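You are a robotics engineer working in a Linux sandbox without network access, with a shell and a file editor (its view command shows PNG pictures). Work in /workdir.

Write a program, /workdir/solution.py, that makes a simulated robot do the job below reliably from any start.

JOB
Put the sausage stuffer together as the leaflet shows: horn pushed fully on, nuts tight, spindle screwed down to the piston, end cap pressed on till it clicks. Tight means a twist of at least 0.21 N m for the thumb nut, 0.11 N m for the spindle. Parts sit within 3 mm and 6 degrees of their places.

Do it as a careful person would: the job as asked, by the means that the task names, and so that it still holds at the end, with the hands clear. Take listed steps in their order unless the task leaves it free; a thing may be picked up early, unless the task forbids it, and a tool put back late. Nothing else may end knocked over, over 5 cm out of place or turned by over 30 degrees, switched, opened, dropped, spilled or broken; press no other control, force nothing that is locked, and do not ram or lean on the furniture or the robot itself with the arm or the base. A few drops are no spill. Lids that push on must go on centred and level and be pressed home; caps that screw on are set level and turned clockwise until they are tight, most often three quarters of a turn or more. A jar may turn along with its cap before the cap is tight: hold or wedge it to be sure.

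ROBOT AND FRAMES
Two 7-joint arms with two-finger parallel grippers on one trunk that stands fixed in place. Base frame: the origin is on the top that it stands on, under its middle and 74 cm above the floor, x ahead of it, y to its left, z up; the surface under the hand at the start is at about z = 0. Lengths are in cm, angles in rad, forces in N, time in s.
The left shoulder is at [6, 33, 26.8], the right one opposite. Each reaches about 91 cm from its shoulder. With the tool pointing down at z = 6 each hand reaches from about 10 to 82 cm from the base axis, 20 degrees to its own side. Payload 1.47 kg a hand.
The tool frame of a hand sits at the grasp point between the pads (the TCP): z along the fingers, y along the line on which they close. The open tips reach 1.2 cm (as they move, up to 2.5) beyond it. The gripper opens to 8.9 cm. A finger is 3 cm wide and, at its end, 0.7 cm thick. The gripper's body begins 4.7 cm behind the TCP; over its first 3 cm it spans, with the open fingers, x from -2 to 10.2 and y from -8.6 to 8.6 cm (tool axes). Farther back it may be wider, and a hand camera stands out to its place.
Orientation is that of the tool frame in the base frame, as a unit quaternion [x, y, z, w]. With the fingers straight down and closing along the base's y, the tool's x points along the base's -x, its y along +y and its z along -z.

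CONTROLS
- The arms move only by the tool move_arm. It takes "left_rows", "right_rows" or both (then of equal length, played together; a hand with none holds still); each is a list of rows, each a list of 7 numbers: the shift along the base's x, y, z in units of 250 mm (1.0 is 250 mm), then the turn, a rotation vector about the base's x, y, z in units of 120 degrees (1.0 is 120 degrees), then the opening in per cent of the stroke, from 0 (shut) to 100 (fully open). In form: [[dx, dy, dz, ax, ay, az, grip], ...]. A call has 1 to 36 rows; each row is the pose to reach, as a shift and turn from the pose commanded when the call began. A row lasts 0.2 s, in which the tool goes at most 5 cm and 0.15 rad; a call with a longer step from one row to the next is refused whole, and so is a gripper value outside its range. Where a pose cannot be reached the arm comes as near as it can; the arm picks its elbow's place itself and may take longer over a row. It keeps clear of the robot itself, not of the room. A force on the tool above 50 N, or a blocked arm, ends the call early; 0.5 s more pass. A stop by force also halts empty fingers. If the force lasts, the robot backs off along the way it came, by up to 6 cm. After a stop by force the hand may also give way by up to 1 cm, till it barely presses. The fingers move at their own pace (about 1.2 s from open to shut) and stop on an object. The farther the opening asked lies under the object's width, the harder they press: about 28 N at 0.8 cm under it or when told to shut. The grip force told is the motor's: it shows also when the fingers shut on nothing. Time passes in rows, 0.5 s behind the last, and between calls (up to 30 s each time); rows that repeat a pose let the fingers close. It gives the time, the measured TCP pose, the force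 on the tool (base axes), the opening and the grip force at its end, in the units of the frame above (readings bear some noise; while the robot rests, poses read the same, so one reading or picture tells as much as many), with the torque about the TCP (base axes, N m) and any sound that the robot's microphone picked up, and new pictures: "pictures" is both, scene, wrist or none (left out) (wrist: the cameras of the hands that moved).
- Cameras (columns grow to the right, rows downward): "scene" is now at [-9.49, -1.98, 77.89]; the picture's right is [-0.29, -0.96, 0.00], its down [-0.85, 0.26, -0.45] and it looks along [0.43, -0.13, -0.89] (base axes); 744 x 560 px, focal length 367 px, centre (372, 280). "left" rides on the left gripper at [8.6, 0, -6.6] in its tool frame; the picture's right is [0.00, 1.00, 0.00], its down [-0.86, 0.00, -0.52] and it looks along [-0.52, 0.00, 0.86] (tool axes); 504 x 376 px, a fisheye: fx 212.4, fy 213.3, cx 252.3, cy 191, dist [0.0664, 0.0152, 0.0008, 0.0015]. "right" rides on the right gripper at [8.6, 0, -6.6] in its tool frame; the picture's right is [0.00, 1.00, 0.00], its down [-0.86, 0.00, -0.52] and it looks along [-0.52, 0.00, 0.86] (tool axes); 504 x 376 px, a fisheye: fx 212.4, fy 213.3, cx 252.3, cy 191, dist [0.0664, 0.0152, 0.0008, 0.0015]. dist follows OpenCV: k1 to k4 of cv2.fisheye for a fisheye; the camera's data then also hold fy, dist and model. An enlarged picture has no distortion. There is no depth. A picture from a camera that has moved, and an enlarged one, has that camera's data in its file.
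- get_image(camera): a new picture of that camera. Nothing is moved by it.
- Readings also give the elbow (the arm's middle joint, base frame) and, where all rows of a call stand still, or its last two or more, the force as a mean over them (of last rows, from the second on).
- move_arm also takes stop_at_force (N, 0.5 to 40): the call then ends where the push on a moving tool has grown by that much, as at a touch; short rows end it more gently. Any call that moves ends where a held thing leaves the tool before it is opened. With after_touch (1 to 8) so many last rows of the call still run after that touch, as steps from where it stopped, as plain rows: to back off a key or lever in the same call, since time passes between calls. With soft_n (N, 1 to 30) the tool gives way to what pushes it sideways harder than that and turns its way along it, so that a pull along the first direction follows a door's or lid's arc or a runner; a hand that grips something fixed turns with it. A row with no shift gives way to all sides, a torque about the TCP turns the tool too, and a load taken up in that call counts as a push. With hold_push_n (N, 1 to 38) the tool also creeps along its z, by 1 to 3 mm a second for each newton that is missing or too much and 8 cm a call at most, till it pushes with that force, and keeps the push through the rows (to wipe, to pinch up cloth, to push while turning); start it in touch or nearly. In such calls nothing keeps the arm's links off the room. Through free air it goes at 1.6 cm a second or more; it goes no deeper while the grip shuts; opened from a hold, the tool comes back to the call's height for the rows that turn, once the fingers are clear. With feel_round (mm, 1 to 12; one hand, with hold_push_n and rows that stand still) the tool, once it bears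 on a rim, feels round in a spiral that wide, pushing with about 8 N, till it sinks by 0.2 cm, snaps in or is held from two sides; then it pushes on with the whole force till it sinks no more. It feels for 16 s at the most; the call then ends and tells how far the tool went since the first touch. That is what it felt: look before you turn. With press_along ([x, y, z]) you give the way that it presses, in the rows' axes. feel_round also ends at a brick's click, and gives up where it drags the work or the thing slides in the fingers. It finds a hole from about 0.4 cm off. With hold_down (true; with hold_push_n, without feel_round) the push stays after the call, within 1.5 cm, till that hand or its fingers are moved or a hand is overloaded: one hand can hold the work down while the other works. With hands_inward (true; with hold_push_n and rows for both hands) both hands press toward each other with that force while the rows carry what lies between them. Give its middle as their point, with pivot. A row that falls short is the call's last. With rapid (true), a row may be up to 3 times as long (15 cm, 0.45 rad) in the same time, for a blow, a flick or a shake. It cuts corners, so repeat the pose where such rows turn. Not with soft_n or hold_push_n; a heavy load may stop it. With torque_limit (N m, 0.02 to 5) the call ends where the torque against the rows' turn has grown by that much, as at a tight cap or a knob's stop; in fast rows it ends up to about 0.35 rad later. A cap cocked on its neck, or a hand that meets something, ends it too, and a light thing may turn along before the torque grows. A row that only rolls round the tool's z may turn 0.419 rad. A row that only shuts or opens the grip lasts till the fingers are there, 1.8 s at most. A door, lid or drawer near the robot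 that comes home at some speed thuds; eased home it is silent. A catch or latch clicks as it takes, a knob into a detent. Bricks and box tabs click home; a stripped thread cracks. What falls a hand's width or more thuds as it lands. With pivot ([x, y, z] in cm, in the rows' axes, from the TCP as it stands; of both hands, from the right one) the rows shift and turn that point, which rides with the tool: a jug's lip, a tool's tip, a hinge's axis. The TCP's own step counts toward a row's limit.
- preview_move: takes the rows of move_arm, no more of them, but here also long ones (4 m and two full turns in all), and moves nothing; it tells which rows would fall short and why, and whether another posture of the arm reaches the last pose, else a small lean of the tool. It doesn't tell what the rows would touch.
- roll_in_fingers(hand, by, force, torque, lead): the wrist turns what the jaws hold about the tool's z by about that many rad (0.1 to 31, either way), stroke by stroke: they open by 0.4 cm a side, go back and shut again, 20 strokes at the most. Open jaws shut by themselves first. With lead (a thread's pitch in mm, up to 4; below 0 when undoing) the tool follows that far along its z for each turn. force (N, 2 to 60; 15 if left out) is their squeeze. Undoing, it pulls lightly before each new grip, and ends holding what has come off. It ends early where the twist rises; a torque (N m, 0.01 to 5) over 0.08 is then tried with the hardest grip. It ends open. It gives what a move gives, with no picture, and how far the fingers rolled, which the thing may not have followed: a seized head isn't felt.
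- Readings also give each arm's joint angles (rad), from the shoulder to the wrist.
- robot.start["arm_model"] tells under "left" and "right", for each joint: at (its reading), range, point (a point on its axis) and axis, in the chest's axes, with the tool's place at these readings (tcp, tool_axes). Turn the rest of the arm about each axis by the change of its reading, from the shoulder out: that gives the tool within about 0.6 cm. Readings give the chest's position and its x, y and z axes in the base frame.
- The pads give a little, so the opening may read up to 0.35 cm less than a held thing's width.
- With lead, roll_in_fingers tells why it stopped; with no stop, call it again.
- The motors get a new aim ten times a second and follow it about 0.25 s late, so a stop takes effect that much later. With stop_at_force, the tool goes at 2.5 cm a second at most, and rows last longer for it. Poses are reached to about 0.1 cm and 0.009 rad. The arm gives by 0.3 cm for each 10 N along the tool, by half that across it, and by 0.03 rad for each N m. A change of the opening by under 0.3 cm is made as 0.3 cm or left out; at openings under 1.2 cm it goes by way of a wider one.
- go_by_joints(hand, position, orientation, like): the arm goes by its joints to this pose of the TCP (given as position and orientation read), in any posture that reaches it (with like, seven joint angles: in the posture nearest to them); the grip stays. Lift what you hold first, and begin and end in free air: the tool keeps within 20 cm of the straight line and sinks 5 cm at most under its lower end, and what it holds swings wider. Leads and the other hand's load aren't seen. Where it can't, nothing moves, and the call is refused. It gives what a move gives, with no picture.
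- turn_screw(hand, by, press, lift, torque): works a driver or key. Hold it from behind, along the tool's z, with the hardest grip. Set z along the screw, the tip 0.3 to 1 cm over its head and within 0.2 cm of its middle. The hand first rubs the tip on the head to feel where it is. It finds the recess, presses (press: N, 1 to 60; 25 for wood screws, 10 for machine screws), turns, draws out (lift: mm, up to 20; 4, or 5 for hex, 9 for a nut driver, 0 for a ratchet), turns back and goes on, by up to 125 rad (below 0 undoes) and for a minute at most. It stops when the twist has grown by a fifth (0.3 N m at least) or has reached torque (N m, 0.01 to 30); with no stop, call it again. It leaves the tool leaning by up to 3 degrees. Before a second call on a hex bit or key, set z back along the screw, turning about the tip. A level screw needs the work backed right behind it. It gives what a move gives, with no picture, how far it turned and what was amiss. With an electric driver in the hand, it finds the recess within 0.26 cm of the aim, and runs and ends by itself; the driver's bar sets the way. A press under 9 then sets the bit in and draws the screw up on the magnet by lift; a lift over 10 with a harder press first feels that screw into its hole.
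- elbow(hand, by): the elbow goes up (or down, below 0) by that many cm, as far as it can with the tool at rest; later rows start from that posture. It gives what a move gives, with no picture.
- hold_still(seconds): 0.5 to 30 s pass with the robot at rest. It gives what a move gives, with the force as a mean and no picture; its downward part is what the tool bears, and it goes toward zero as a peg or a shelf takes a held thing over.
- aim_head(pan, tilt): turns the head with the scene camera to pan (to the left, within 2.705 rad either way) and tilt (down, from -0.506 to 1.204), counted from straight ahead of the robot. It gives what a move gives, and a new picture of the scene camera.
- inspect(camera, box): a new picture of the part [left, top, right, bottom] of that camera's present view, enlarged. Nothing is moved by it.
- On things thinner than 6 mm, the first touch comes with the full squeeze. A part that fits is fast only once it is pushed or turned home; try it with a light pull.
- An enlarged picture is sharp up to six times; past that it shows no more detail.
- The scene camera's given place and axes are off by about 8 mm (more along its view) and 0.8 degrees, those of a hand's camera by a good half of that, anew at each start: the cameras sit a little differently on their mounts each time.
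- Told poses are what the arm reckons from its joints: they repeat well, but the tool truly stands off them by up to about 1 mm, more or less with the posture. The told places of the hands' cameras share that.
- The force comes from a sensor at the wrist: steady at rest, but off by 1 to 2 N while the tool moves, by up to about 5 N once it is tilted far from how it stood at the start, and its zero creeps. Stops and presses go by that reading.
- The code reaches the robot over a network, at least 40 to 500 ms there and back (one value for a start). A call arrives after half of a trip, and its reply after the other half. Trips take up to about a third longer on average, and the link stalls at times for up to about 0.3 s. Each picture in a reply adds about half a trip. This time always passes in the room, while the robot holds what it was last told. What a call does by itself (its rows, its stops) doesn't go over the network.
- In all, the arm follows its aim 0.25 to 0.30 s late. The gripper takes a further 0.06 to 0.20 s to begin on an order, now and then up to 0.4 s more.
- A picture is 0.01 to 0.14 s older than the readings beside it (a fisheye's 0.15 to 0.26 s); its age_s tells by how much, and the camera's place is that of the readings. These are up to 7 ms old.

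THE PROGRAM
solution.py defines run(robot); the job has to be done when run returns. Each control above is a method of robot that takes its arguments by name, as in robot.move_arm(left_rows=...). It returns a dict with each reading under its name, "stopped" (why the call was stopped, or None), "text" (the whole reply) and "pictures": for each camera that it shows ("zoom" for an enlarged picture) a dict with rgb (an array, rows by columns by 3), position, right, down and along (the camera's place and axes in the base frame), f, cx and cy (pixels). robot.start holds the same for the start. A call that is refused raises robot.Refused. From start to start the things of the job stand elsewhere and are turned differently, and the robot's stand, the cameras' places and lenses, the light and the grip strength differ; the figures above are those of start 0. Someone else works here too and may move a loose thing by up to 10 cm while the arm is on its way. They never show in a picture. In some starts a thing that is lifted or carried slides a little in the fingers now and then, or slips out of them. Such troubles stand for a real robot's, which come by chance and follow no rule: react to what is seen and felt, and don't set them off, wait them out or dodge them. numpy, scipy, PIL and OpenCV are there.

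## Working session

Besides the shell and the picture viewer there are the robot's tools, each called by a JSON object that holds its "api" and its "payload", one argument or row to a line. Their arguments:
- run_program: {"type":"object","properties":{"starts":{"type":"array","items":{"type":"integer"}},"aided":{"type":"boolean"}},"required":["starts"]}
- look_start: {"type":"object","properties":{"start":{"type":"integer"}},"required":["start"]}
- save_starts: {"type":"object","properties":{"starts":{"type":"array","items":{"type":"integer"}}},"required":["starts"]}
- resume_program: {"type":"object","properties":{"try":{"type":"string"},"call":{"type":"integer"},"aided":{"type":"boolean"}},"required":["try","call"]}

Start 0 reads:
time: 0.0
left_position: [35.97, 15.39, 31.39]
left_orientation: [0.0, 1.0, 0.0, 0.0]
left_ft_force: [0.0, 0.0, 0.0]
left_moment: [0.0, 0.0, 0.0]
left_opening: 8.88
left_grip_force: 0.1
left_joint angles: [1.073, -0.501, -0.426, 2.218, -0.202, 1.389, -2.41]
left_elbow: [3.2, 42.7, 54.78]
right_position: [43.21, -16.51, 29.64]
right_orientation: [-0.001, 1.0, 0.0, 0.0]
right_ft_force: [0.0, 0.0, 0.0]
right_moment: [0.0, 0.0, 0.0]
right_opening: 8.88
right_grip_force: 0.0
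right_joint angles: [1.443, -0.408, -0.867, 2.089, -0.316, 1.337, -2.449]
right_elbow: [8.9, -41.9, 54.98]
chest position: [0.01, -0.01, 26.8]
chest axes: [[1.0, 0.0004, 0.0], [-0.0004, 1.0, 0.0], [0.0, 0.0, 1.0]]
head pan, tilt: [-0.295, 1.1]
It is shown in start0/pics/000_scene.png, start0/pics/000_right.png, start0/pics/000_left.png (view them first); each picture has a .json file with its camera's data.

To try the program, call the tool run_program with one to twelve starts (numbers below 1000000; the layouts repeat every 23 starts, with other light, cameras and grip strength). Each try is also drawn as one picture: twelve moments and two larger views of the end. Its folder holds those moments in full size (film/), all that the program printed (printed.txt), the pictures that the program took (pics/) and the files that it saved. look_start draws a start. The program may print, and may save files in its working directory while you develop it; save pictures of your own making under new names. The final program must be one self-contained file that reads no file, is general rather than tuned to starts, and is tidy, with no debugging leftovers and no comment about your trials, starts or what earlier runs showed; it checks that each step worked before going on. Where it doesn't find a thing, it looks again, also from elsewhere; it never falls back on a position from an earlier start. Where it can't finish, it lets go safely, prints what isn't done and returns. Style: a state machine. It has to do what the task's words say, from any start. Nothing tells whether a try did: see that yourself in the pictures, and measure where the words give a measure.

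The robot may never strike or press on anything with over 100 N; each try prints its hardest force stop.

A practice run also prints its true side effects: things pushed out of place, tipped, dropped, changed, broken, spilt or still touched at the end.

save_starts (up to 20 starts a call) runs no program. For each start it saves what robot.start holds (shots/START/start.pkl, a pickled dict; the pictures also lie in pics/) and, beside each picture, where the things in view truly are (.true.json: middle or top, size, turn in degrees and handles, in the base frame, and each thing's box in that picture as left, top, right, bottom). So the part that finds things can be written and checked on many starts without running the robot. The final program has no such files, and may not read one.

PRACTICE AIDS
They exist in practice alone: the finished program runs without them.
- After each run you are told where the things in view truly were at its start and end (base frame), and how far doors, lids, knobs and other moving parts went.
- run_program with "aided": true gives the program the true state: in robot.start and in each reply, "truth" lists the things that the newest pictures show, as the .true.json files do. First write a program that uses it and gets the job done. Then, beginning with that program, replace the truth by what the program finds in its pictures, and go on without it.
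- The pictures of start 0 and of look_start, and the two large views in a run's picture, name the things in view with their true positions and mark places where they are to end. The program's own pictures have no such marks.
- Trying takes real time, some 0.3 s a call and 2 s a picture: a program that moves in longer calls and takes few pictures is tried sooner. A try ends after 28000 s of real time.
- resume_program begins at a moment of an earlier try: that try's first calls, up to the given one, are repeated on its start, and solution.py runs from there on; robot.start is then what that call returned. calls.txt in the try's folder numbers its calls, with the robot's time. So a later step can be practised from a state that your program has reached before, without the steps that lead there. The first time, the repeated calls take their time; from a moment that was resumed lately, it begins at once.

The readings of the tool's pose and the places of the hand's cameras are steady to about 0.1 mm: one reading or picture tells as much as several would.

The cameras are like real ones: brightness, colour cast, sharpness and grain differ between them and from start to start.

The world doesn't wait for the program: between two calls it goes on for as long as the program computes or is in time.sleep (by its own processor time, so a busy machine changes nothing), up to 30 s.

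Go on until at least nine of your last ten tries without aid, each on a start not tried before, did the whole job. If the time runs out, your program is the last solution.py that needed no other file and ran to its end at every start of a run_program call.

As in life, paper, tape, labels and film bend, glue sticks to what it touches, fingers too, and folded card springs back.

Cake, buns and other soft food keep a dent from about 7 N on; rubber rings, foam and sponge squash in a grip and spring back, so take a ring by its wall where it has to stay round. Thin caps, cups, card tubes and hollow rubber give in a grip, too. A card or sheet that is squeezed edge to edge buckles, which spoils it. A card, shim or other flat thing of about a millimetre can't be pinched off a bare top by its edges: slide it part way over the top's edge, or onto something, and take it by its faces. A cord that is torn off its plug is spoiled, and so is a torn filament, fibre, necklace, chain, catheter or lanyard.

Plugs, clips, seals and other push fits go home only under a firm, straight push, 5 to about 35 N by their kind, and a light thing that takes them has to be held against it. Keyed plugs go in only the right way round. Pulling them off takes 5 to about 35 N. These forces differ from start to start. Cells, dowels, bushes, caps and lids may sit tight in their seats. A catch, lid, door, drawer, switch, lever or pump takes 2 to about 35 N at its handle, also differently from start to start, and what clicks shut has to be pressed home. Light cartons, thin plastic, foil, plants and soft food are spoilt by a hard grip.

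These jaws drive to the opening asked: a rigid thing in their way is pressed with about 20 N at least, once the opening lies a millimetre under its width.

```bash
cd /workdir; ls -laR . | head -50; cat start0/pics/*.json
```

```text
.:
total 16
drwxr-xr-x  4 agent agent 4096 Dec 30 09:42 .
drwxr-xr-x 22 root  root  4096 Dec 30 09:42 ..
drwxr-xr-x  2 agent agent 4096 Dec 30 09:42 pics
drwxr-xr-x  3 agent agent 4096 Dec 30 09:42 start0

./pics:
total 8
drwxr-xr-x 2 agent agent 4096 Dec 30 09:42 .
drwxr-xr-x 4 agent agent 4096 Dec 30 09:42 ..

./start0:
total 12
drwxr-xr-x 3 agent agent 4096 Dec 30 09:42 .
drwxr-xr-x 4 agent agent 4096 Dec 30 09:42 ..
drwxr-xr-x 2 agent agent 4096 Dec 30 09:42 pics

./start0/pics:
total 1236
drwxr-xr-x 2 agent agent   4096 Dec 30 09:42 .
drwxr-xr-x 3 agent agent   4096 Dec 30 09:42 ..
-rw-r--r-- 1 agent agent    263 Jan  1  1970 000_left.json
-rw-r--r-- 1 agent agent 303474 Jan  1  1970 000_left.png
-rw-r--r-- 1 agent agent    268 Jan  1  1970 000_right.json
-rw-r--r-- 1 agent agent 285782 Jan  1  1970 000_right.png
-rw-r--r-- 1 agent agent    194 Jan  1  1970 000_scene.json
-rw-r--r-- 1 agent agent 649817 Jan  1  1970 000_scene.png
{"position": [27.35, 15.36, 38.09], "right": [-0.0, 1.0, 0.0007], "down": [0.855, -0.0004, 0.5187], "along": [0.5187, 0.0007, -0.855], "f": 212.4, "cx": 252.3, "cy": 191.0, "fy": 213.3, "dist": [0.0664, 0.0152, 0.0008, 0.0015], "model": "fisheye", "age_s": 0.191}{"position": [34.61, -16.56, 36.26], "right": [-0.0007, 1.0, 0.0004], "down": [0.8548, 0.0004, 0.5191], "along": [0.5191, 0.0007, -0.8548], "f": 212.4, "cx": 252.3, "cy": 191.0, "fy": 213.3, "dist": [0.0664, 0.0152, 0.0008, 0.0015], "model": "fisheye", "age_s": 0.187}{"position": [-9.49, -1.98, 77.89], "right": [-0.2908, -0.9568, 0.0], "down": [-0.8521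, 0.259, -0.4547], "along": [0.435, -0.1322, -0.8906], "f": 367.0, "cx": 372.0, "cy": 280.0, "age_s": 0.016}
```

View /workdir/start0/pics/000_scene.png

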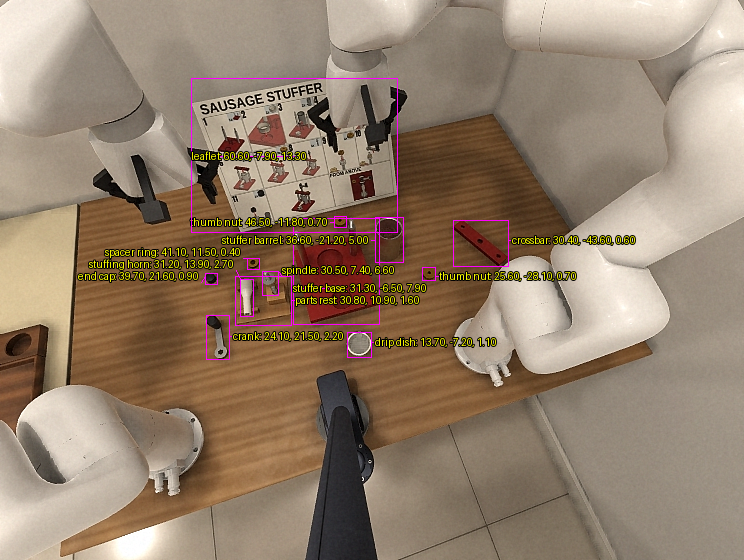

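View /workdir/start0/pics/000_right.png

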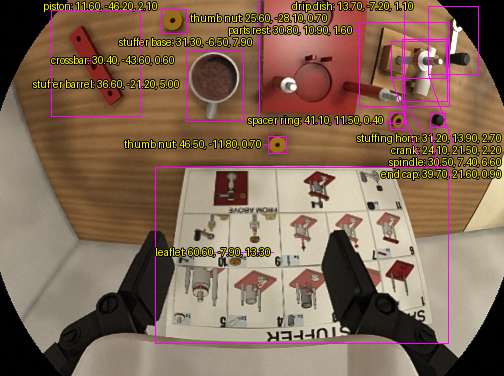

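View /workdir/start0/pics/000_left.png

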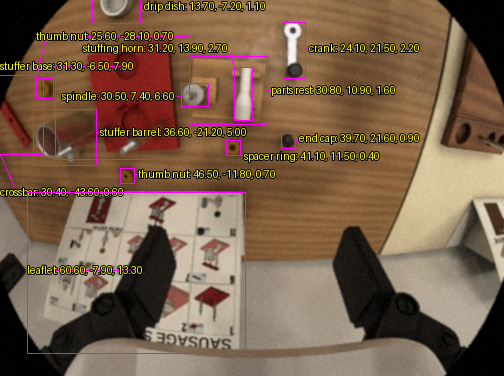

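{"api": "save_starts", "payload": {
  "starts": [0,1,2,3,4,5,6,7,8,9,10,11]
}}

```text
shots/0: start.pkl, pics/000_scene.true.json, pics/000_right.true.json, pics/000_left.true.json
shots/1: start.pkl, pics/000_scene.true.json, pics/000_right.true.json, pics/000_left.true.json
shots/2: start.pkl, pics/000_scene.true.json, pics/000_right.true.json, pics/000_left.true.json
shots/3: start.pkl, pics/000_scene.true.json, pics/000_right.true.json, pics/000_left.true.json
shots/4: start.pkl, pics/000_scene.true.json, pics/000_right.true.json, pics/000_left.true.json
shots/5: start.pkl, pics/000_scene.true.json, pics/000_right.true.json, pics/000_left.true.json
shots/6: start.pkl, pics/000_scene.true.json, pics/000_right.true.json, pics/000_left.true.json
shots/7: start.pkl, pics/000_scene.true.json, pics/000_right.true.json, pics/000_left.true.json
shots/8: start.pkl, pics/000_scene.true.json, pics/000_right.true.json, pics/000_left.true.json
shots/9: start.pkl, pics/000_scene.true.json, pics/000_right.true.json, pics/000_left.true.json
shots/10: start.pkl, pics/000_scene.true.json, pics/000_right.true.json, pics/000_left.true.json
shots/11: start.pkl, pics/000_scene.true.json, pics/000_right.true.json, pics/000_left.true.json
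```

```bash
cd /workdir; nproc; free -g; python3 -V; python3 -c "import cv2, scipy, numpy; print(cv2.__version__, scipy.__version__, numpy.__version__)"; pip list 2>/dev/null | head -50
```

```text
2
               total        used        free      shared  buff/cache   available
Mem:               3           0           3           0           0           3
Swap:              0           0           0
Python 3.13.15
4.12.0 1.16.1 2.3.5
```

{"api": "save_starts", "payload": {
  "starts": [12,13,14,15,16,17,18,19,20,21,22]
}}

```text
shots/12: start.pkl, pics/000_scene.true.json, pics/000_right.true.json, pics/000_left.true.json
shots/13: start.pkl, pics/000_scene.true.json, pics/000_right.true.json, pics/000_left.true.json
shots/14: start.pkl, pics/000_scene.true.json, pics/000_right.true.json, pics/000_left.true.json
shots/15: start.pkl, pics/000_scene.true.json, pics/000_right.true.json, pics/000_left.true.json
shots/16: start.pkl, pics/000_scene.true.json, pics/000_right.true.json, pics/000_left.true.json
shots/17: start.pkl, pics/000_scene.true.json, pics/000_right.true.json, pics/000_left.true.json
shots/18: start.pkl, pics/000_scene.true.json, pics/000_right.true.json, pics/000_left.true.json
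shots/19: start.pkl, pics/000_scene.true.json, pics/000_right.true.json, pics/000_left.true.json
shots/20: start.pkl, pics/000_scene.true.json, pics/000_right.true.json, pics/000_left.true.json
shots/21: start.pkl, pics/000_scene.true.json, pics/000_right.true.json, pics/000_left.true.json
shots/22: start.pkl, pics/000_scene.true.json, pics/000_right.true.json, pics/000_left.true.json
```

```bash
cd /workdir; cat shots/0/pics/000_scene.true.json; echo; cat shots/0/pics/000_right.true.json; python3 -c "
import pickle
s=pickle.load(open('shots/0/start.pkl','rb'))
for k,v in s.items():
    if k=='pictures':
        print({c:{kk:(vv if kk!='rgb' else vv.shape) for kk,vv in p.items()} for c,p in v.items()})
    else: print(k,':',v)
"
```

```text
{"time_s": 0.0, "things": [{"name": "stuffer base", "centre": [31.3, -6.5, 7.9], "size": [16.0, 19.0, 15.8], "yaw": -90.0, "tilt": 0, "foot_top_z": [0.0, 15.8], "box": [293, 218, 379, 324]}, {"name": "drip dish", "centre": [13.7, -7.2, 1.1], "size": [5.2, 5.2, 2.2], "yaw": 109.0, "tilt": 0, "foot_top_z": [0.0, 2.2], "box": [347, 332, 371, 357]}, {"name": "stuffer barrel", "centre": [36.6, -21.2, 5.0], "size": [6.0, 9.4, 10.0], "yaw": 72.0, "tilt": 0, "foot_top_z": [0.0, 10.0], "box": [375, 217, 403, 262]}, {"name": "stuffing horn", "centre": [31.2, 13.9, 2.7], "size": [2.5, 2.5, 8.2], "yaw": -96.0, "tilt": 90, "foot_top_z": [1.4, 3.9], "box": [240, 279, 253, 316]}, {"name": "piston", "centre": [11.6, -46.2, 2.1], "size": [5.3, 5.3, 4.2], "yaw": -88.0, "tilt": 0, "foot_top_z": [0.0, 4.2]}, {"name": "crossbar", "centre": [30.4, -43.6, 0.6], "size": [15.0, 3.2, 1.2], "yaw": 25.0, "tilt": 0, "foot_top_z": [0.0, 1.2], "box": [453, 220, 508, 266]}, {"name": "spacer ring", "centre": [41.1, 11.5, 0.4], "size": [2.6, 2.6, 0.8], "yaw": -155.0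, "tilt": 0, "foot_top_z": [0.0, 0.8], "box": [247, 258, 259, 269]}, {"name": "crank", "centre": [24.1, 21.5, 2.2], "size": [8.9, 2.3, 4.4], "yaw": 1.0, "tilt": 0, "foot_top_z": [0.0, 4.4], "box": [206, 315, 229, 359]}, {"name": "thumb nut", "centre": [25.6, -28.1, 0.7], "size": [3.0, 3.0, 1.4], "yaw": -2.0, "tilt": 0, "foot_top_z": [0.0, 1.4], "box": [422, 267, 435, 280]}, {"name": "thumb nut", "centre": [46.5, -11.8, 0.7], "size": [3.0, 3.0, 1.4], "yaw": 144.0, "tilt": 0, "foot_top_z": [0.0, 1.4], "box": [334, 216, 346, 227]}, {"name": "spindle", "centre": [30.5, 7.4, 6.6], "size": [2.8, 2.8, 11.6], "yaw": -96.0, "tilt": 0, "foot_top_z": [0.8, 12.4], "box": [262, 271, 278, 295]}, {"name": "end cap", "centre": [39.7, 21.6, 0.9], "size": [2.2, 2.2, 1.7], "yaw": 91.0, "tilt": 0, "foot_top_z": [0.0, 1.7], "box": [205, 273, 217, 284]}, {"name": "leaflet", "centre": [60.6, -7.9, 13.3], "size": [42.0, 19.3, 26.5], "yaw": -90.0, "tilt": 0, "foot_top_z": [0.0, 26.5], "box": [191, 78, 397, 232]}, {"name": "parts rest", "centre": [30.8, 10.9, 1.6], "size": [12.0, 10.0, 3.2], "yaw": -96.0, "tilt": 0, "foot_top_z": [0.0, 3.2], "box": [235, 276, 291, 325]}]}
{"time_s": 0.0, "things": [{"name": "stuffer base", "centre": [31.3, -6.5, 7.9], "size": [16.0, 19.0, 15.8], "yaw": -90.0, "tilt": 0, "foot_top_z": [0.0, 15.8], "box": [259, -12, 404, 123]}, {"name": "drip dish", "centre": [13.7, -7.2, 1.1], "size": [5.2, 5.2, 2.2], "yaw": 109.0, "tilt": 0, "foot_top_z": [0.0, 2.2], "box": [292, -78, 339, -37]}, {"name": "stuffer barrel", "centre": [36.6, -21.2, 5.0], "size": [6.0, 9.4, 10.0], "yaw": 72.0, "tilt": 0, "foot_top_z": [0.0, 10.0], "box": [186, 51, 243, 121]}, {"name": "stuffing horn", "centre": [31.2, 13.9, 2.7], "size": [2.5, 2.5, 8.2], "yaw": -96.0, "tilt": 90, "foot_top_z": [1.4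, 3.9], "box": [402, 39, 447, 101]}, {"name": "piston", "centre": [11.6, -46.2, 2.1], "size": [5.3, 5.3, 4.2], "yaw": -88.0, "tilt": 0, "foot_top_z": [0.0, 4.2], "box": [43, -52, 93, -8]}, {"name": "crossbar", "centre": [30.4, -43.6, 0.6], "size": [15.0, 3.2, 1.2], "yaw": 25.0, "tilt": 0, "foot_top_z": [0.0, 1.2], "box": [51, 10, 140, 116]}, {"name": "spacer ring", "centre": [41.1, 11.5, 0.4], "size": [2.6, 2.6, 0.8], "yaw": -155.0, "tilt": 0, "foot_top_z": [0.0, 0.8], "box": [390, 112, 405, 129]}, {"name": "crank", "centre": [24.1, 21.5, 2.2], "size": [8.9, 2.3, 4.4], "yaw": 1.0, "tilt": 0, "foot_top_z": [0.0, 4.4], "box": [428, 6, 478, 74]}, {"name": "thumb nut", "centre": [25.6, -28.1, 0.7], "size": [3.0, 3.0, 1.4], "yaw": -2.0, "tilt": 0, "foot_top_z": [0.0, 1.4], "box": [161, 9, 186, 33]}, {"name": "thumb nut", "centre": [46.5, -11.8, 0.7], "size": [3.0, 3.0, 1.4], "yaw": 144.0, "tilt": 0, "foot_top_z": [0.0, 1.4], "box": [268, 136, 286, 153]}, {"name": "spindle", "centre": [30.5, 7.4, 6.6], "size": [2.8, 2.8, 11.6], "yaw": -96.0, "tilt": 0, "foot_top_z": [0.8, 12.4], "box": [391, 41, 446, 78]}, {"name": "end cap", "centre": [39.7, 21.6, 0.9], "size": [2.2, 2.2, 1.7], "yaw": 91.0, "tilt": 0, "foot_top_z": [0.0, 1.7], "box": [430, 113, 445, 127]}, {"name": "leaflet", "centre": [60.6, -7.9, 13.3], "size": [42.0, 19.3, 26.5], "yaw": -90.0, "tilt": 0, "foot_top_z": [0.0, 26.5], "box": [155, 167, 448, 343]}, {"name": "parts rest", "centre": [30.8, 10.9, 1.6], "size": [12.0, 10.0, 3.2], "yaw": -96.0, "tilt": 0, "foot_top_z": [0.0, 3.2], "box": [359, 22, 449, 106]}]}stopped : None
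text : time: 0.0
left_position: [35.97, 15.39, 31.39]
left_orientation: [0.0, 1.0, 0.0, 0.0]
left_ft_force: [0.0, 0.0, 0.0]
left_moment: [0.0, 0.0, 0.0]
left_opening: 8.88
left_grip_force: 0.1
left_joint angles: [1.073, -0.501, -0.426, 2.218, -0.202, 1.389, -2.41]
left_elbow: [3.2, 42.7, 54.78]
right_position: [43.21, -16.51, 29.64]
right_orientation: [-0.001, 1.0, 0.0, 0.0]
right_ft_force: [0.0, 0.0, 0.0]
right_moment: [0.0, 0.0, 0.0]
right_opening: 8.88
right_grip_force: 0.0
right_joint angles: [1.443, -0.408, -0.867, 2.089, -0.316, 1.337, -2.449]
right_elbow: [8.9, -41.9, 54.98]
chest position: [0.01, -0.01, 26.8]
chest axes: [[1.0, 0.0004, 0.0], [-0.0004, 1.0, 0.0], [0.0, 0.0, 1.0]]
head pan, tilt: [-0.295, 1.1]
time : 0.0
left_position : [35.97, 15.39, 31.39]
left_orientation : [0.0, 1.0, 0.0, 0.0]
left_ft_force : [0.0, 0.0, 0.0]
left_moment : [0.0, 0.0, 0.0]
left_opening : 8.88
left_grip_force : 0.1
left_joint angles : [1.073, -0.501, -0.426, 2.218, -0.202, 1.389, -2.41]
left_elbow : [3.2, 42.7, 54.78]
right_position : [43.21, -16.51, 29.64]
right_orientation : [-0.001, 1.0, 0.0, 0.0]
right_ft_force : [0.0, 0.0, 0.0]
right_moment : [0.0, 0.0, 0.0]
right_opening : 8.88
right_grip_force : 0.0
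right_joint angles : [1.443, -0.408, -0.867, 2.089, -0.316, 1.337, -2.449]
right_elbow : [8.9, -41.9, 54.98]
chest position : [0.01, -0.01, 26.8]
chest axes : [[1.0, 0.0004, 0.0], [-0.0004, 1.0, 0.0], [0.0, 0.0, 1.0]]
head pan, tilt : [-0.295, 1.1]
{'scene': {'position': array([-9.49, -1.98, 77.89]), 'right': array([-0.2908, -0.9568,  0.    ]), 'down': array([-0.8521,  0.259 , -0.4547]), 'along': array([ 0.435 , -0.1322, -0.8906]), 'f': 367.0, 'cx': 372.0, 'cy': 280.0, 'age_s': 0.016, 'rgb': (560, 744, 3)}, 'right': {'position': array([ 34.61, -16.56,  36.26]), 'right': array([-7.e-04,  1.e+00,  4.e-04]), 'down': array([8.548e-01, 4.000e-04, 5.191e-01]), 'along': array([ 5.191e-01,  7.000e-04, -8.548e-01]), 'f': 212.4, 'cx': 252.3, 'cy': 191.0, 'fy': 213.3, 'dist': array([0.0664, 0.0152, 0.0008, 0.0015]), 'model': 'fisheye', 'age_s': 0.187, 'rgb': (376, 504, 3)}, 'left': {'position': array([27.35, 15.36, 38.09]), 'right': array([-0.e+00,  1.e+00,  7.e-04]), 'down': array([ 8.550e-01, -4.000e-04,  5.187e-01]), 'along': array([ 5.187e-01,  7.000e-04, -8.550e-01]), 'f': 212.4, 'cx': 252.3, 'cy': 191.0, 'fy': 213.3, 'dist': array([0.0664, 0.0152, 0.0008, 0.0015]), 'model': 'fisheye', 'age_s': 0.191, 'rgb': (376, 504, 3)}}
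arm_model : {'left': {'at': [1.07355, -0.50021, -0.42603, 2.21849, -0.20316, 1.38893, -2.40995], 'range': [[-3.05433, 3.05433], [-2.02458, 2.05949], [-3.05433, 3.05433], [-0.05236, 3.15905], [-3.05433, 3.05433], [-1.65806, 3.10669], [-3.05433, 3.05433]], 'point': [[6.0, 33.0, 0.0], [6.0, 33.0, 0.0], [-0.7, 45.35, 25.71], [3.21, 42.7, 28.01], [30.33, 20.43, 29.27], [30.33, 20.43, 29.27], [35.99, 15.36, 19.56]], 'axis': [[0.0, 0.0, -1.0], [0.8789, 0.4769, 0.0], [0.2287, -0.4215, -0.8775], [0.6274, 0.7531, -0.1982], [-0.7316, 0.6572, 0.1812], [0.6683, 0.7439, 0.0002], [0.0001, -0.0003, 1.0]], 'slides': [False, False, False, False, False, False, False], 'tcp': [35.98, 15.36, 4.58], 'tool_axes': [[-1.0, 0.0003, 0.0001], [0.0003, 1.0, 0.0003], [-0.0001, 0.0003, -1.0]]}, 'right': {'at': [1.44321, -0.40788, -0.86743, 2.08829, -0.31625, 1.3371, -2.44835], 'range': [[-3.05433, 3.05433], [-2.02458, 2.05949], [-3.05433, 3.05433], [-0.05236, 3.15905], [-3.05433, 3.05433], [-1.65806, 3.10669], [-3.05433, 3.05433]], 'point': [[6.0, -33.0, 0.0], [6.0, -33.0, 0.0], [4.52, -44.53, 26.9], [8.89, -41.95, 28.25], [37.36, -21.41, 27.49], [37.36, -21.41, 27.49], [43.21, -16.54, 17.8]], 'axis': [[0.0, 0.0, 1.0], [-0.9919, 0.1272, 0.0], [-0.0505, -0.3935, 0.9179], [-0.5524, 0.7767, 0.3026], [0.748, 0.6221, -0.2312], [-0.6394, 0.7689, 0.0], [0.0003, 0.0003, -1.0]], 'slides': [False, False, False, False, False, False, False], 'tcp': [43.21, -16.54, 2.82], 'tool_axes': [[-1.0, -0.0005, -0.0003], [-0.0005, 1.0, 0.0003], [0.0003, 0.0003, -1.0]]}}
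```

```bash
cd /workdir; cat > tab.py <<'E'
import json,glob
for s in range(23):
    T={}
    for c in ['scene','right','left']:
        for t in json.load(open(f'shots/{s}/pics/000_{c}.true.json'))['things']:
            T[(t['name'],tuple(t['centre']))]=t
    print('--- start',s)
    for k in sorted(T):
        t=T[k]
        print('  %-15s'%t['name'],t['centre'],t['size'],t['yaw'],t['tilt'],t['foot_top_z'],{k:v for k,v in t.items() if k not in ('name','centre','size','yaw','tilt','foot_top_z','box')})
E
python3 tab.py > tab.txt; head -80 tab.txt
```

```text
--- start 0
  crank           [24.1, 21.5, 2.2] [8.9, 2.3, 4.4] 1.0 0 [0.0, 4.4] {}
  crossbar        [30.4, -43.6, 0.6] [15.0, 3.2, 1.2] 25.0 0 [0.0, 1.2] {}
  drip dish       [13.7, -7.2, 1.1] [5.2, 5.2, 2.2] 109.0 0 [0.0, 2.2] {}
  end cap         [39.7, 21.6, 0.9] [2.2, 2.2, 1.7] 91.0 0 [0.0, 1.7] {}
  leaflet         [60.6, -7.9, 13.3] [42.0, 19.3, 26.5] -90.0 0 [0.0, 26.5] {}
  parts rest      [30.8, 10.9, 1.6] [12.0, 10.0, 3.2] -96.0 0 [0.0, 3.2] {}
  piston          [11.6, -46.2, 2.1] [5.3, 5.3, 4.2] -88.0 0 [0.0, 4.2] {}
  spacer ring     [41.1, 11.5, 0.4] [2.6, 2.6, 0.8] -155.0 0 [0.0, 0.8] {}
  spindle         [30.5, 7.4, 6.6] [2.8, 2.8, 11.6] -96.0 0 [0.8, 12.4] {}
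  stuffer barrel  [36.6, -21.2, 5.0] [6.0, 9.4, 10.0] 72.0 0 [0.0, 10.0] {}
  stuffer base    [31.3, -6.5, 7.9] [16.0, 19.0, 15.8] -90.0 0 [0.0, 15.8] {}
  stuffing horn   [31.2, 13.9, 2.7] [2.5, 2.5, 8.2] -96.0 90 [1.4, 3.9] {}
  thumb nut       [25.6, -28.1, 0.7] [3.0, 3.0, 1.4] -2.0 0 [0.0, 1.4] {}
  thumb nut       [46.5, -11.8, 0.7] [3.0, 3.0, 1.4] 144.0 0 [0.0, 1.4] {}
--- start 1
  crank           [32.3, 17.2, 2.2] [8.9, 2.3, 4.4] -36.0 0 [0.0, 4.4] {}
  crossbar        [43.3, -40.6, 0.6] [15.0, 3.2, 1.2] -96.0 0 [0.0, 1.2] {}
  drip dish       [30.7, -53.0, 1.1] [5.2, 5.2, 2.2] -72.0 0 [0.0, 2.2] {}
  end cap         [46.7, 16.1, 0.9] [2.2, 2.2, 1.7] 89.0 0 [0.0, 1.7] {}
  leaflet         [61.2, -19.6, 13.3] [42.0, 19.3, 26.5] -92.0 0 [0.0, 26.5] {}
  parts rest      [39.0, 1.0, 1.6] [12.0, 10.0, 3.2] -60.0 0 [0.0, 3.2] {}
  piston          [18.4, -38.1, 2.1] [5.3, 5.3, 4.2] -67.0 0 [0.0, 4.2] {}
  spacer ring     [8.0, -4.4, 0.4] [2.6, 2.6, 0.8] 166.0 0 [0.0, 0.8] {}
  spindle         [40.8, -2.0, 6.6] [2.8, 2.8, 11.6] -60.0 0 [0.8, 12.4] {}
  stuffer barrel  [32.2, -37.3, 5.0] [6.0, 9.4, 10.0] 84.0 0 [0.0, 10.0] {}
  stuffer base    [28.9, -17.4, 7.9] [16.0, 19.0, 15.8] -93.0 0 [0.0, 15.8] {}
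  stuffing horn   [37.6, 3.6, 2.7] [2.5, 2.5, 8.2] -60.0 90 [1.4, 3.9] {}
  thumb nut       [13.1, -23.2, 0.7] [3.0, 3.0, 1.4] -130.0 0 [0.0, 1.4] {}
  thumb nut       [38.3, -52.8, 0.7] [3.0, 3.0, 1.4] 148.0 0 [0.0, 1.4] {}
--- start 2
  crank           [20.6, 47.0, 2.2] [8.9, 2.3, 4.4] -58.0 0 [0.0, 4.4] {}
  crossbar        [44.9, -16.6, 0.6] [15.0, 3.2, 1.2] 80.0 0 [0.0, 1.2] {}
  drip dish       [21.0, 13.6, 1.1] [5.2, 5.2, 2.2] 40.0 0 [0.0, 2.2] {}
  end cap         [13.5, 27.8, 0.9] [2.2, 2.2, 1.7] -163.0 0 [0.0, 1.7] {}
  leaflet         [60.5, 13.3, 13.3] [42.0, 19.3, 26.5] -88.0 0 [0.0, 26.5] {}
  parts rest      [27.4, 30.5, 1.6] [12.0, 10.0, 3.2] -90.0 0 [0.0, 3.2] {}
  piston          [10.7, -22.6, 2.1] [5.3, 5.3, 4.2] -131.0 0 [0.0, 4.2] {}
  spacer ring     [45.5, 40.6, 0.4] [2.6, 2.6, 0.8] 10.0 0 [0.0, 0.8] {}
  spindle         [27.4, 27.0, 6.6] [2.8, 2.8, 11.6] -90.0 0 [0.8, 12.4] {}
  stuffer barrel  [28.8, -1.9, 5.0] [6.0, 9.4, 10.0] -57.0 0 [0.0, 10.0] {}
  stuffer base    [38.4, 13.3, 7.9] [16.0, 19.0, 15.8] -93.0 0 [0.0, 15.8] {}
  stuffing horn   [27.5, 33.5, 2.7] [2.5, 2.5, 8.2] -90.0 90 [1.4, 3.9] {}
  thumb nut       [17.7, -14.9, 0.7] [3.0, 3.0, 1.4] -65.0 0 [0.0, 1.4] {}
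  thumb nut       [36.9, -34.7, 0.7] [3.0, 3.0, 1.4] 163.0 0 [0.0, 1.4] {}
--- start 3
  crank           [32.2, 15.7, 2.2] [8.9, 2.3, 4.4] -109.0 0 [0.0, 4.4] {}
  crossbar        [55.2, -35.2, 0.6] [15.0, 3.2, 1.2] -176.0 0 [0.0, 1.2] {}
  drip dish       [31.5, -52.4, 1.1] [5.2, 5.2, 2.2] 111.0 0 [0.0, 2.2] {}
  end cap         [19.1, -2.7, 0.9] [2.2, 2.2, 1.7] 113.0 0 [0.0, 1.7] {}
  leaflet         [58.5, -8.5, 13.3] [42.0, 19.3, 26.5] -88.0 0 [0.0, 26.5] {}
  parts rest      [29.2, 2.2, 1.6] [12.0, 10.0, 3.2] -97.0 0 [0.0, 3.2] {}
  piston          [8.0, -48.5, 2.1] [5.3, 5.3, 4.2] 17.0 0 [0.0, 4.2] {}
  spacer ring     [34.5, -15.0, 0.4] [2.6, 2.6, 0.8] -55.0 0 [0.0, 0.8] {}
  spindle         [28.7, -1.3, 6.6] [2.8, 2.8, 11.6] -97.0 0 [0.8, 12.4] {}
  stuffer barrel  [30.9, -35.2, 5.0] [6.0, 9.4, 10.0] 51.0 0 [0.0, 10.0] {}
  stuffer base    [22.2, -17.6, 7.9] [16.0, 19.0, 15.8] 4.0 0 [0.0, 15.8] {}
  stuffing horn   [29.6, 5.1, 2.7] [2.5, 2.5, 8.2] -97.0 90 [1.4, 3.9] {}
  thumb nut       [41.2, -33.0, 0.7] [3.0, 3.0, 1.4] -138.0 0 [0.0, 1.4] {}
  thumb nut       [54.6, -42.5, 0.7] [3.0, 3.0, 1.4] -161.0 0 [0.0, 1.4] {}
--- start 4
  crank           [49.8, 28.9, 2.2] [8.9, 2.3, 4.4] -176.0 0 [0.0, 4.4] {}
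  crossbar        [36.3, -41.8, 0.6] [15.0, 3.2, 1.2] -88.0 0 [0.0, 1.2] {}
  drip dish       [39.4, -23.7, 1.1] [5.2, 5.2, 2.2] 152.0 0 [0.0, 2.2] {}
  end cap         [15.7, 29.2, 0.9] [2.2, 2.2, 1.7] 4.0 0 [0.0, 1.7] {}
  leaflet         [57.7, -7.5, 13.3] [42.0, 19.3, 26.5] -94.0 0 [0.0, 26.5] {}
  parts rest      [34.9, 24.5, 1.6] [12.0, 10.0, 3.2] -79.0 0 [0.0, 3.2] {}
  piston          [17.9, -11.7, 2.1] [5.3, 5.3, 4.2] -125.0 0 [0.0, 4.2] {}
  spacer ring     [44.4, 37.6, 0.4] [2.6, 2.6, 0.8] 20.0 0 [0.0, 0.8] {}
  spindle         [35.6, 21.1, 6.6] [2.8, 2.8, 11.6] -79.0 0 [0.8, 12.4] {}
  stuffer barrel  [27.7, -15.0, 5.0] [6.0, 9.4, 10.0] -8.0 0 [0.0, 10.0] {}
  stuffer base    [29.3, 4.2, 7.9] [16.0, 19.0, 15.8] -93.0 0 [0.0, 15.8] {}
  stuffing horn   [34.4, 27.5, 2.7] [2.5, 2.5, 8.2] -79.0 90 [1.4, 3.9] {}
  thumb nut       [20.6, -27.3, 0.7] [3.0, 3.0, 1.4] 122.0 0 [0.0, 1.4] {}
  thumb nut       [41.6, -9.2, 0.7] [3.0, 3.0, 1.4] 101.0 0 [0.0, 1.4] {}
--- start 5
  crank           [35.4, 4.2, 2.2] [8.9, 2.3, 4.4] -109.0 0 [0.0, 4.4] {}
  crossbar        [32.1, -13.4, 0.6] [15.0, 3.2, 1.2] -89.0 0 [0.0, 1.2] {}
  drip dish       [18.5, -1.1, 1.1] [5.2, 5.2, 2.2] 37.0 0 [0.0, 2.2] {}
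  end cap         [13.6, 48.7, 0.9] [2.2, 2.2, 1.7] -13.0 0 [0.0, 1.7] {}
```

{"api": "look_start", "payload": {
  "start": 1
}}

```text
time: 0.0
left_position: [45.43, -8.81, 26.54]
left_orientation: [0.0, 1.0, 0.0, 0.0]
left_ft_force: [0.0, 0.0, 0.0]
left_moment: [0.0, 0.0, 0.0]
left_opening: 8.87
left_grip_force: 0.0
left_joint angles: [0.789, 0.342, 0.031, 1.492, -0.01, 1.307, -2.32]
left_elbow: [16.31, 22.39, 52.59]
right_position: [35.96, -41.62, 32.95]
right_orientation: [0.0, 1.0, 0.001, 0.002]
right_ft_force: [0.0, 0.0, 0.0]
right_moment: [0.0, 0.0, 0.0]
right_opening: 8.87
right_grip_force: 0.0
right_joint angles: [-0.908, -0.653, 0.443, 2.26, 0.267, 1.487, 2.573]
right_elbow: [-0.89, -20.6, 53.0]
chest position: [-0.01, -0.0, 26.8]
chest axes: [[1.0, 0.0, 0.0], [0.0, 1.0, 0.0], [0.0, 0.0, 1.0]]
head pan, tilt: [-0.325, 1.117]
pictures: runs/003_start1/pics/000_scene.png, runs/003_start1/pics/000_right.png, runs/003_start1/pics/000_left.png
```

View /workdir/runs/003_start1/pics/000_scene.png

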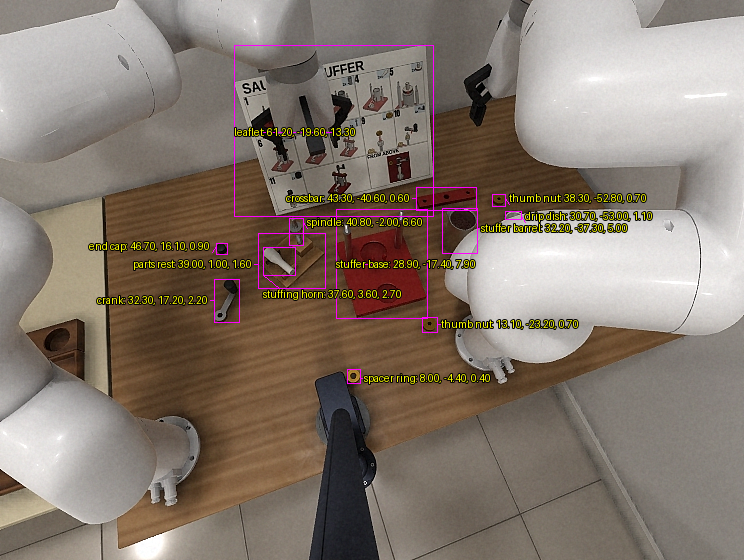

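```bash
cd /workdir; python3 - <<'E'
import json
import numpy as np, matplotlib
E
python3 - <<'E'
import json,pickle
import numpy as np, cv2
tiles=[]
for s in range(23):
    T={}
    for c in ['scene','right','left']:
        for t in json.load(open(f'/workdir/shots/{s}/pics/000_{c}.true.json'))['things']:
            T[(t['name'],tuple(t['centre']))]=t
    st=pickle.load(open(f'/workdir/shots/{s}/start.pkl','rb'))
    S=3.0
    im=np.full((270,400,3),255,np.uint8)
    def P(x,y): return (int(200-y*S),int(250-x*S))
    for t in T.values():
        x,y,_=t['centre']; a=np.radians(t['yaw']); w,h,_=t['size']
        if t['name']=='stuffing horn': h=8.2
        c,s_=np.cos(a),np.sin(a)
        pts=[P(x+c*u*w/2-s_*v*h/2,y+s_*u*w/2+c*v*h/2) for u,v in [(-1,-1),(1,-1),(1,1),(-1,1)]]
        cv2.polylines(im,[np.array(pts)],True,(0,0,0),1)
        if t['name'] in('stuffer base','stuffer barrel','crank','parts rest'):
            cv2.line(im,P(x,y),P(x+c*w/2,y+s_*w/2),(0,0,255),1)
        nm={'stuffer base':'B','stuffer barrel':'bar','thumb nut':'n','spacer ring':'r','end cap':'c','drip dish':'d','piston':'p','crank':'k','crossbar':'X'}.get(t['name'],'')
        cv2.putText(im,nm,P(x,y),0,0.4,(255,0,0),1)
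    for yy in (33,-33): cv2.circle(im,P(6,yy),18,(128,128,128),1)
    cv2.putText(im,str(s),(5,15),0,0.5,(0,0,0),1)
    cv2.rectangle(im,(0,0),(399,269),(200,200,200))
    tiles.append(im)
    b=[t for t in T.values() if t['name']=='stuffer base'][0]
    print(s,b['centre'],b['yaw'],b['size'],len(T),st['left_position'],st['right_position'],st['head pan, tilt'], st['chest position'])
tiles.append(np.full((270,400,3),255,np.uint8))
cv2.imwrite('/workdir/pics/layouts.png',np.vstack([np.hstack(tiles[i*4:i*4+4]) for i in range(6)]))
E
```

```text
0 [31.3, -6.5, 7.9] -90.0 [16.0, 19.0, 15.8] 14 [35.97, 15.39, 31.39] [43.21, -16.51, 29.64] [-0.295, 1.1] [0.01, -0.01, 26.8]
1 [28.9, -17.4, 7.9] -93.0 [16.0, 19.0, 15.8] 14 [45.43, -8.81, 26.54] [35.96, -41.62, 32.95] [-0.325, 1.117] [-0.01, -0.0, 26.8]
2 [38.4, 13.3, 7.9] -93.0 [16.0, 19.0, 15.8] 14 [41.93, 45.82, 34.16] [39.04, -3.26, 30.61] [0.194, 1.101] [0.01, -0.01, 26.8]
3 [22.2, -17.6, 7.9] 4.0 [16.0, 19.0, 15.8] 14 [46.23, -3.02, 27.85] [41.39, -45.01, 27.11] [-0.304, 1.037] [-0.01, 0.0, 26.81]
4 [29.3, 4.2, 7.9] -93.0 [16.0, 19.0, 15.8] 14 [41.29, 33.68, 30.96] [39.01, -3.41, 28.82] [-0.117, 1.105] [0.01, -0.0, 26.8]
5 [20.7, 14.0, 7.9] -88.0 [16.0, 19.0, 15.8] 14 [32.59, 40.32, 35.59] [38.8, 5.2, 28.04] [0.197, 1.206] [0.01, -0.01, 26.8]
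6 [30.8, 4.5, 7.9] -92.0 [16.0, 19.0, 15.8] 14 [35.96, 33.72, 32.79] [45.74, -6.86, 24.61] [-0.133, 1.108] [0.01, -0.01, 26.8]
7 [29.4, 12.2, 7.9] -83.0 [16.0, 19.0, 15.8] 14 [44.67, 45.96, 26.5] [46.26, 0.93, 26.32] [0.134, 1.108] [-0.0, 0.0, 26.8]
8 [16.1, 10.3, 7.9] -92.0 [16.0, 19.0, 15.8] 14 [41.0, 49.22, 28.82] [38.88, 4.96, 32.78] [0.26, 1.094] [-0.02, 0.01, 26.8]
9 [34.7, -10.6, 7.9] -90.0 [16.0, 19.0, 15.8] 14 [38.7, 5.65, 28.42] [40.16, -35.2, 26.64] [-0.295, 1.093] [0.01, 0.0, 26.78]
10 [20.5, 9.4, 7.9] -86.0 [16.0, 19.0, 15.8] 14 [35.15, 38.98, 33.13] [46.29, -0.23, 27.99] [0.15, 1.117] [-0.01, -0.01, 26.81]
11 [39.3, -19.6, 7.9] -9.0 [16.0, 19.0, 15.8] 14 [38.8, 5.48, 33.59] [47.56, -35.83, 26.93] [-0.34, 1.044] [0.0, 0.01, 26.8]
12 [29.9, 3.9, 7.9] -87.0 [16.0, 19.0, 15.8] 14 [43.67, 26.25, 27.76] [37.8, -10.27, 33.15] [-0.218, 1.138] [-0.01, -0.01, 26.8]
13 [30.2, -11.8, 7.9] -92.0 [16.0, 19.0, 15.8] 14 [45.82, 6.65, 26.65] [36.82, -28.06, 35.24] [-0.319, 1.101] [-0.0, -0.0, 26.78]
14 [32.9, -5.4, 7.9] -89.0 [16.0, 19.0, 15.8] 14 [37.33, 11.9, 32.27] [39.47, -24.17, 31.39] [-0.368, 1.1] [0.02, -0.02, 26.81]
15 [32.0, -16.3, 7.9] -59.0 [16.0, 19.0, 15.8] 14 [46.15, 3.38, 22.71] [36.69, -28.27, 31.08] [-0.278, 1.089] [0.0, -0.01, 26.8]
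16 [22.1, -2.7, 7.9] -84.0 [16.0, 19.0, 15.8] 14 [41.0, 21.48, 32.21] [37.88, -9.89, 31.36] [-0.291, 1.121] [0.01, 0.02, 26.82]
17 [28.4, -6.1, 7.9] 0.0 [16.0, 19.0, 15.8] 14 [44.42, 12.92, 25.13] [36.1, -15.25, 32.94] [-0.318, 1.154] [0.02, 0.0, 26.82]
18 [22.9, -13.1, 7.9] 133.0 [16.0, 19.0, 15.8] 14 [45.86, 6.25, 22.73] [66.52, -33.01, 22.67] [-0.211, 1.089] [0.01, -0.02, 26.81]
19 [30.1, 13.8, 7.9] -88.0 [16.0, 19.0, 15.8] 14 [38.66, 51.25, 35.59] [46.23, 1.72, 26.04] [0.18, 1.131] [0.01, -0.01, 26.8]
20 [28.6, 3.0, 7.9] -93.0 [16.0, 19.0, 15.8] 14 [40.5, 22.3, 32.25] [37.51, -11.2, 35.12] [-0.143, 1.086] [0.01, -0.01, 26.8]
21 [30.2, -6.3, 7.9] -89.0 [16.0, 19.0, 15.8] 14 [36.78, 13.45, 33.55] [36.67, -13.75, 33.22] [-0.182, 1.082] [-0.0, 0.0, 26.81]
22 [33.9, 11.6, 7.9] 2.0 [16.0, 19.0, 15.8] 14 [35.72, 50.77, 31.71] [46.25, 2.21, 33.59] [0.038, 1.119] [-0.0, -0.02, 26.8]Traceback (most recent call last):
  File "<stdin>", line 2, in <module>
ModuleNotFoundError: No module named 'matplotlib'
```

View /workdir/pics/layouts.png

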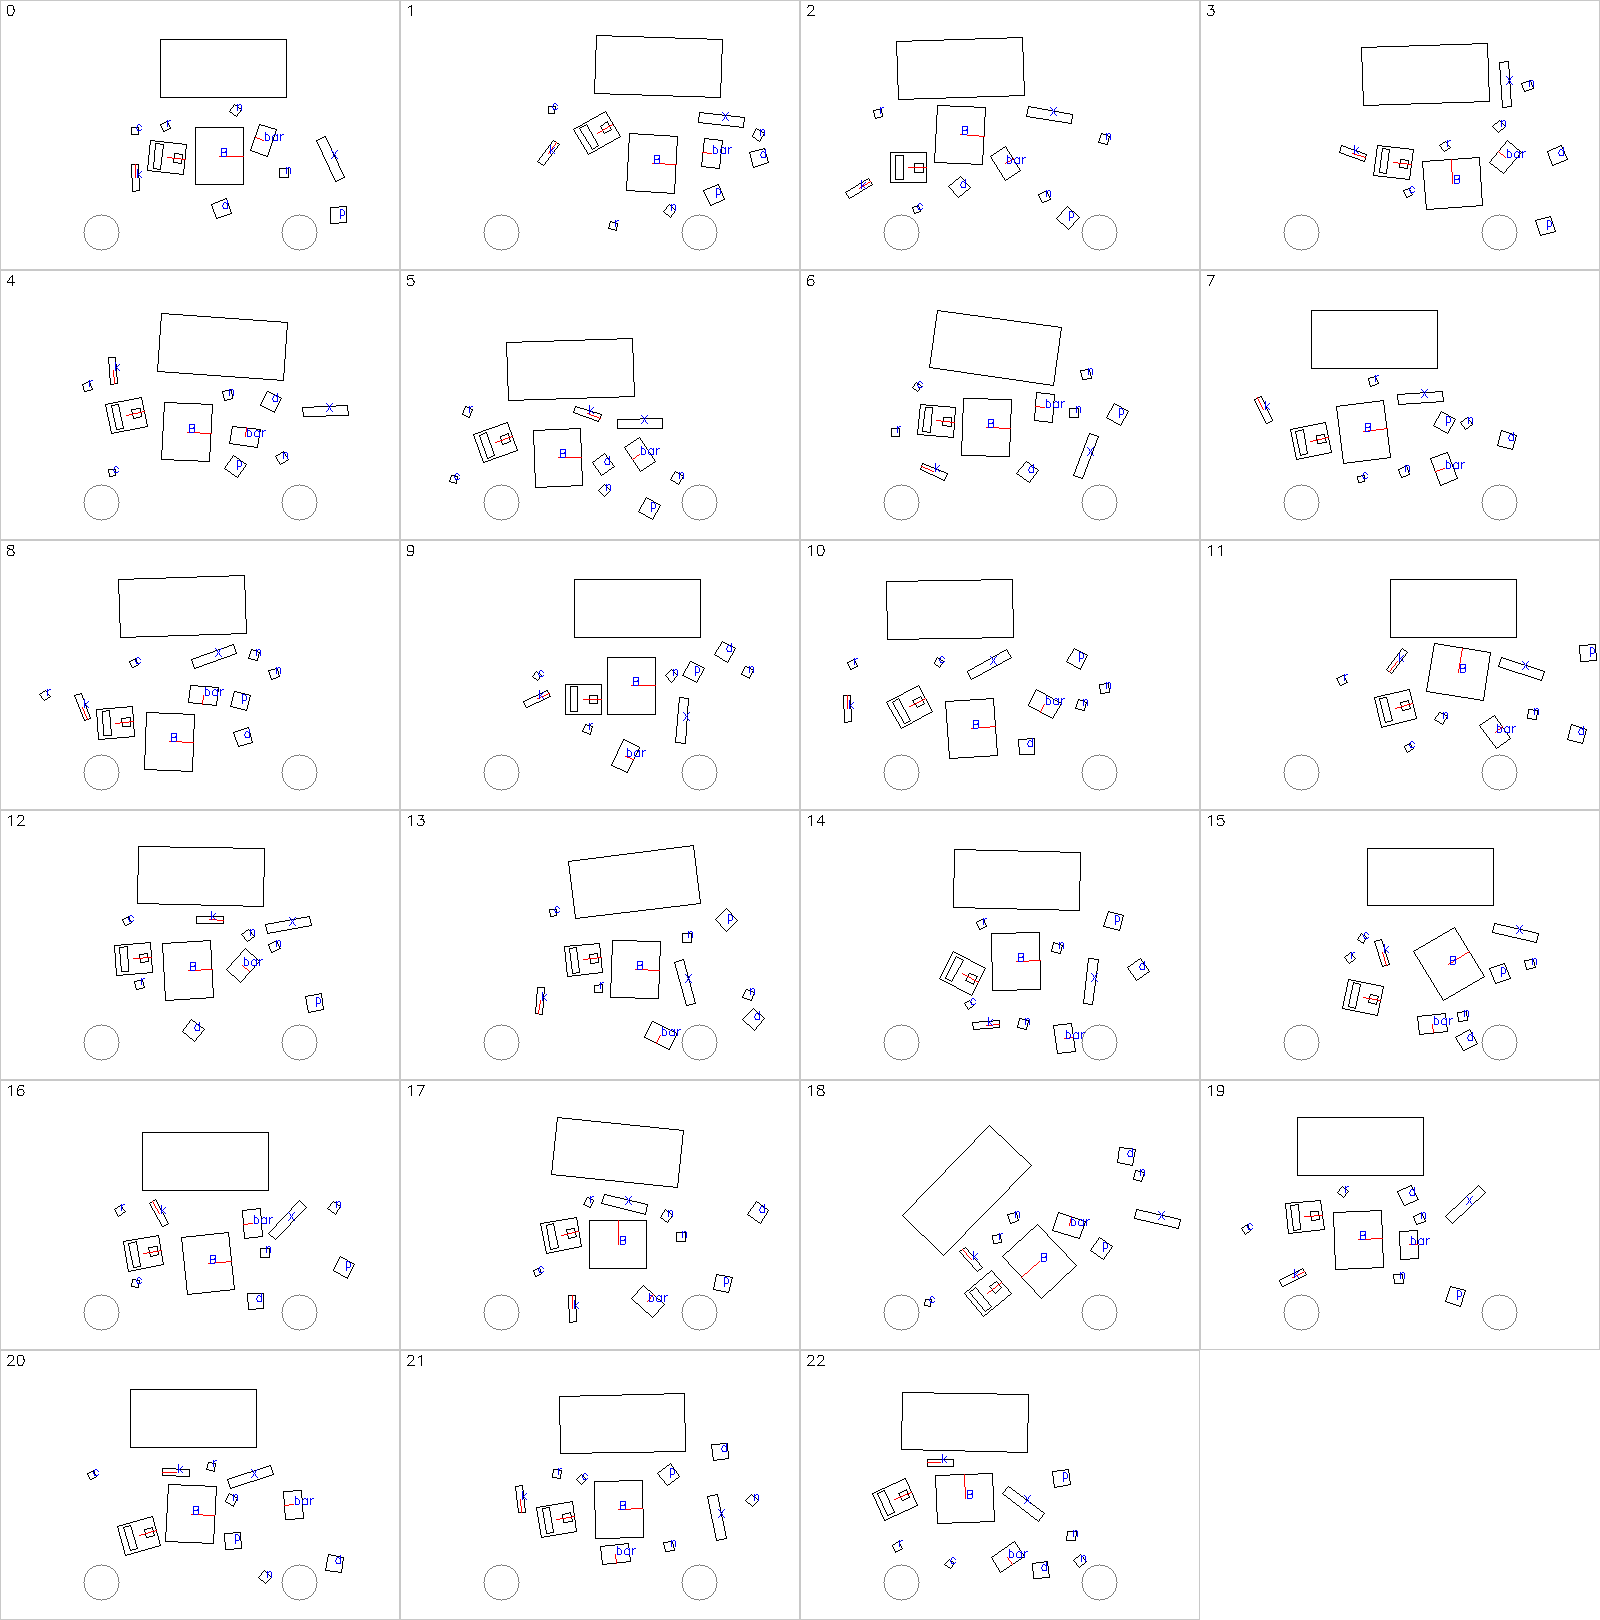

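```bash
cd /workdir; cat > solution.py <<'E'
import numpy as np
def run(robot):
    r=robot.move_arm(right_rows=[[0,-0.15*i,0.03*i,0,0,0,100] for i in range(1,7)],left_rows=[[0,0.15*i,0.03*i,0,0,0,100] for i in range(1,7)])
    print(r['text'])
    r=robot.aim_head(pan=-0.08,tilt=0.8)
    print(r['text'])
    r=robot.inspect(camera='scene',box=[250,170,500,358]); print(r['text'])
    print({k:(v if k!='rgb' else v.shape) for k,v in r['pictures']['zoom'].items()})
    for x in (260,330,390):
        for y in (200,270):
            r=robot.inspect(camera='scene',box=[x,y,x+100,y+75])
E
```

```text
(no output)
```

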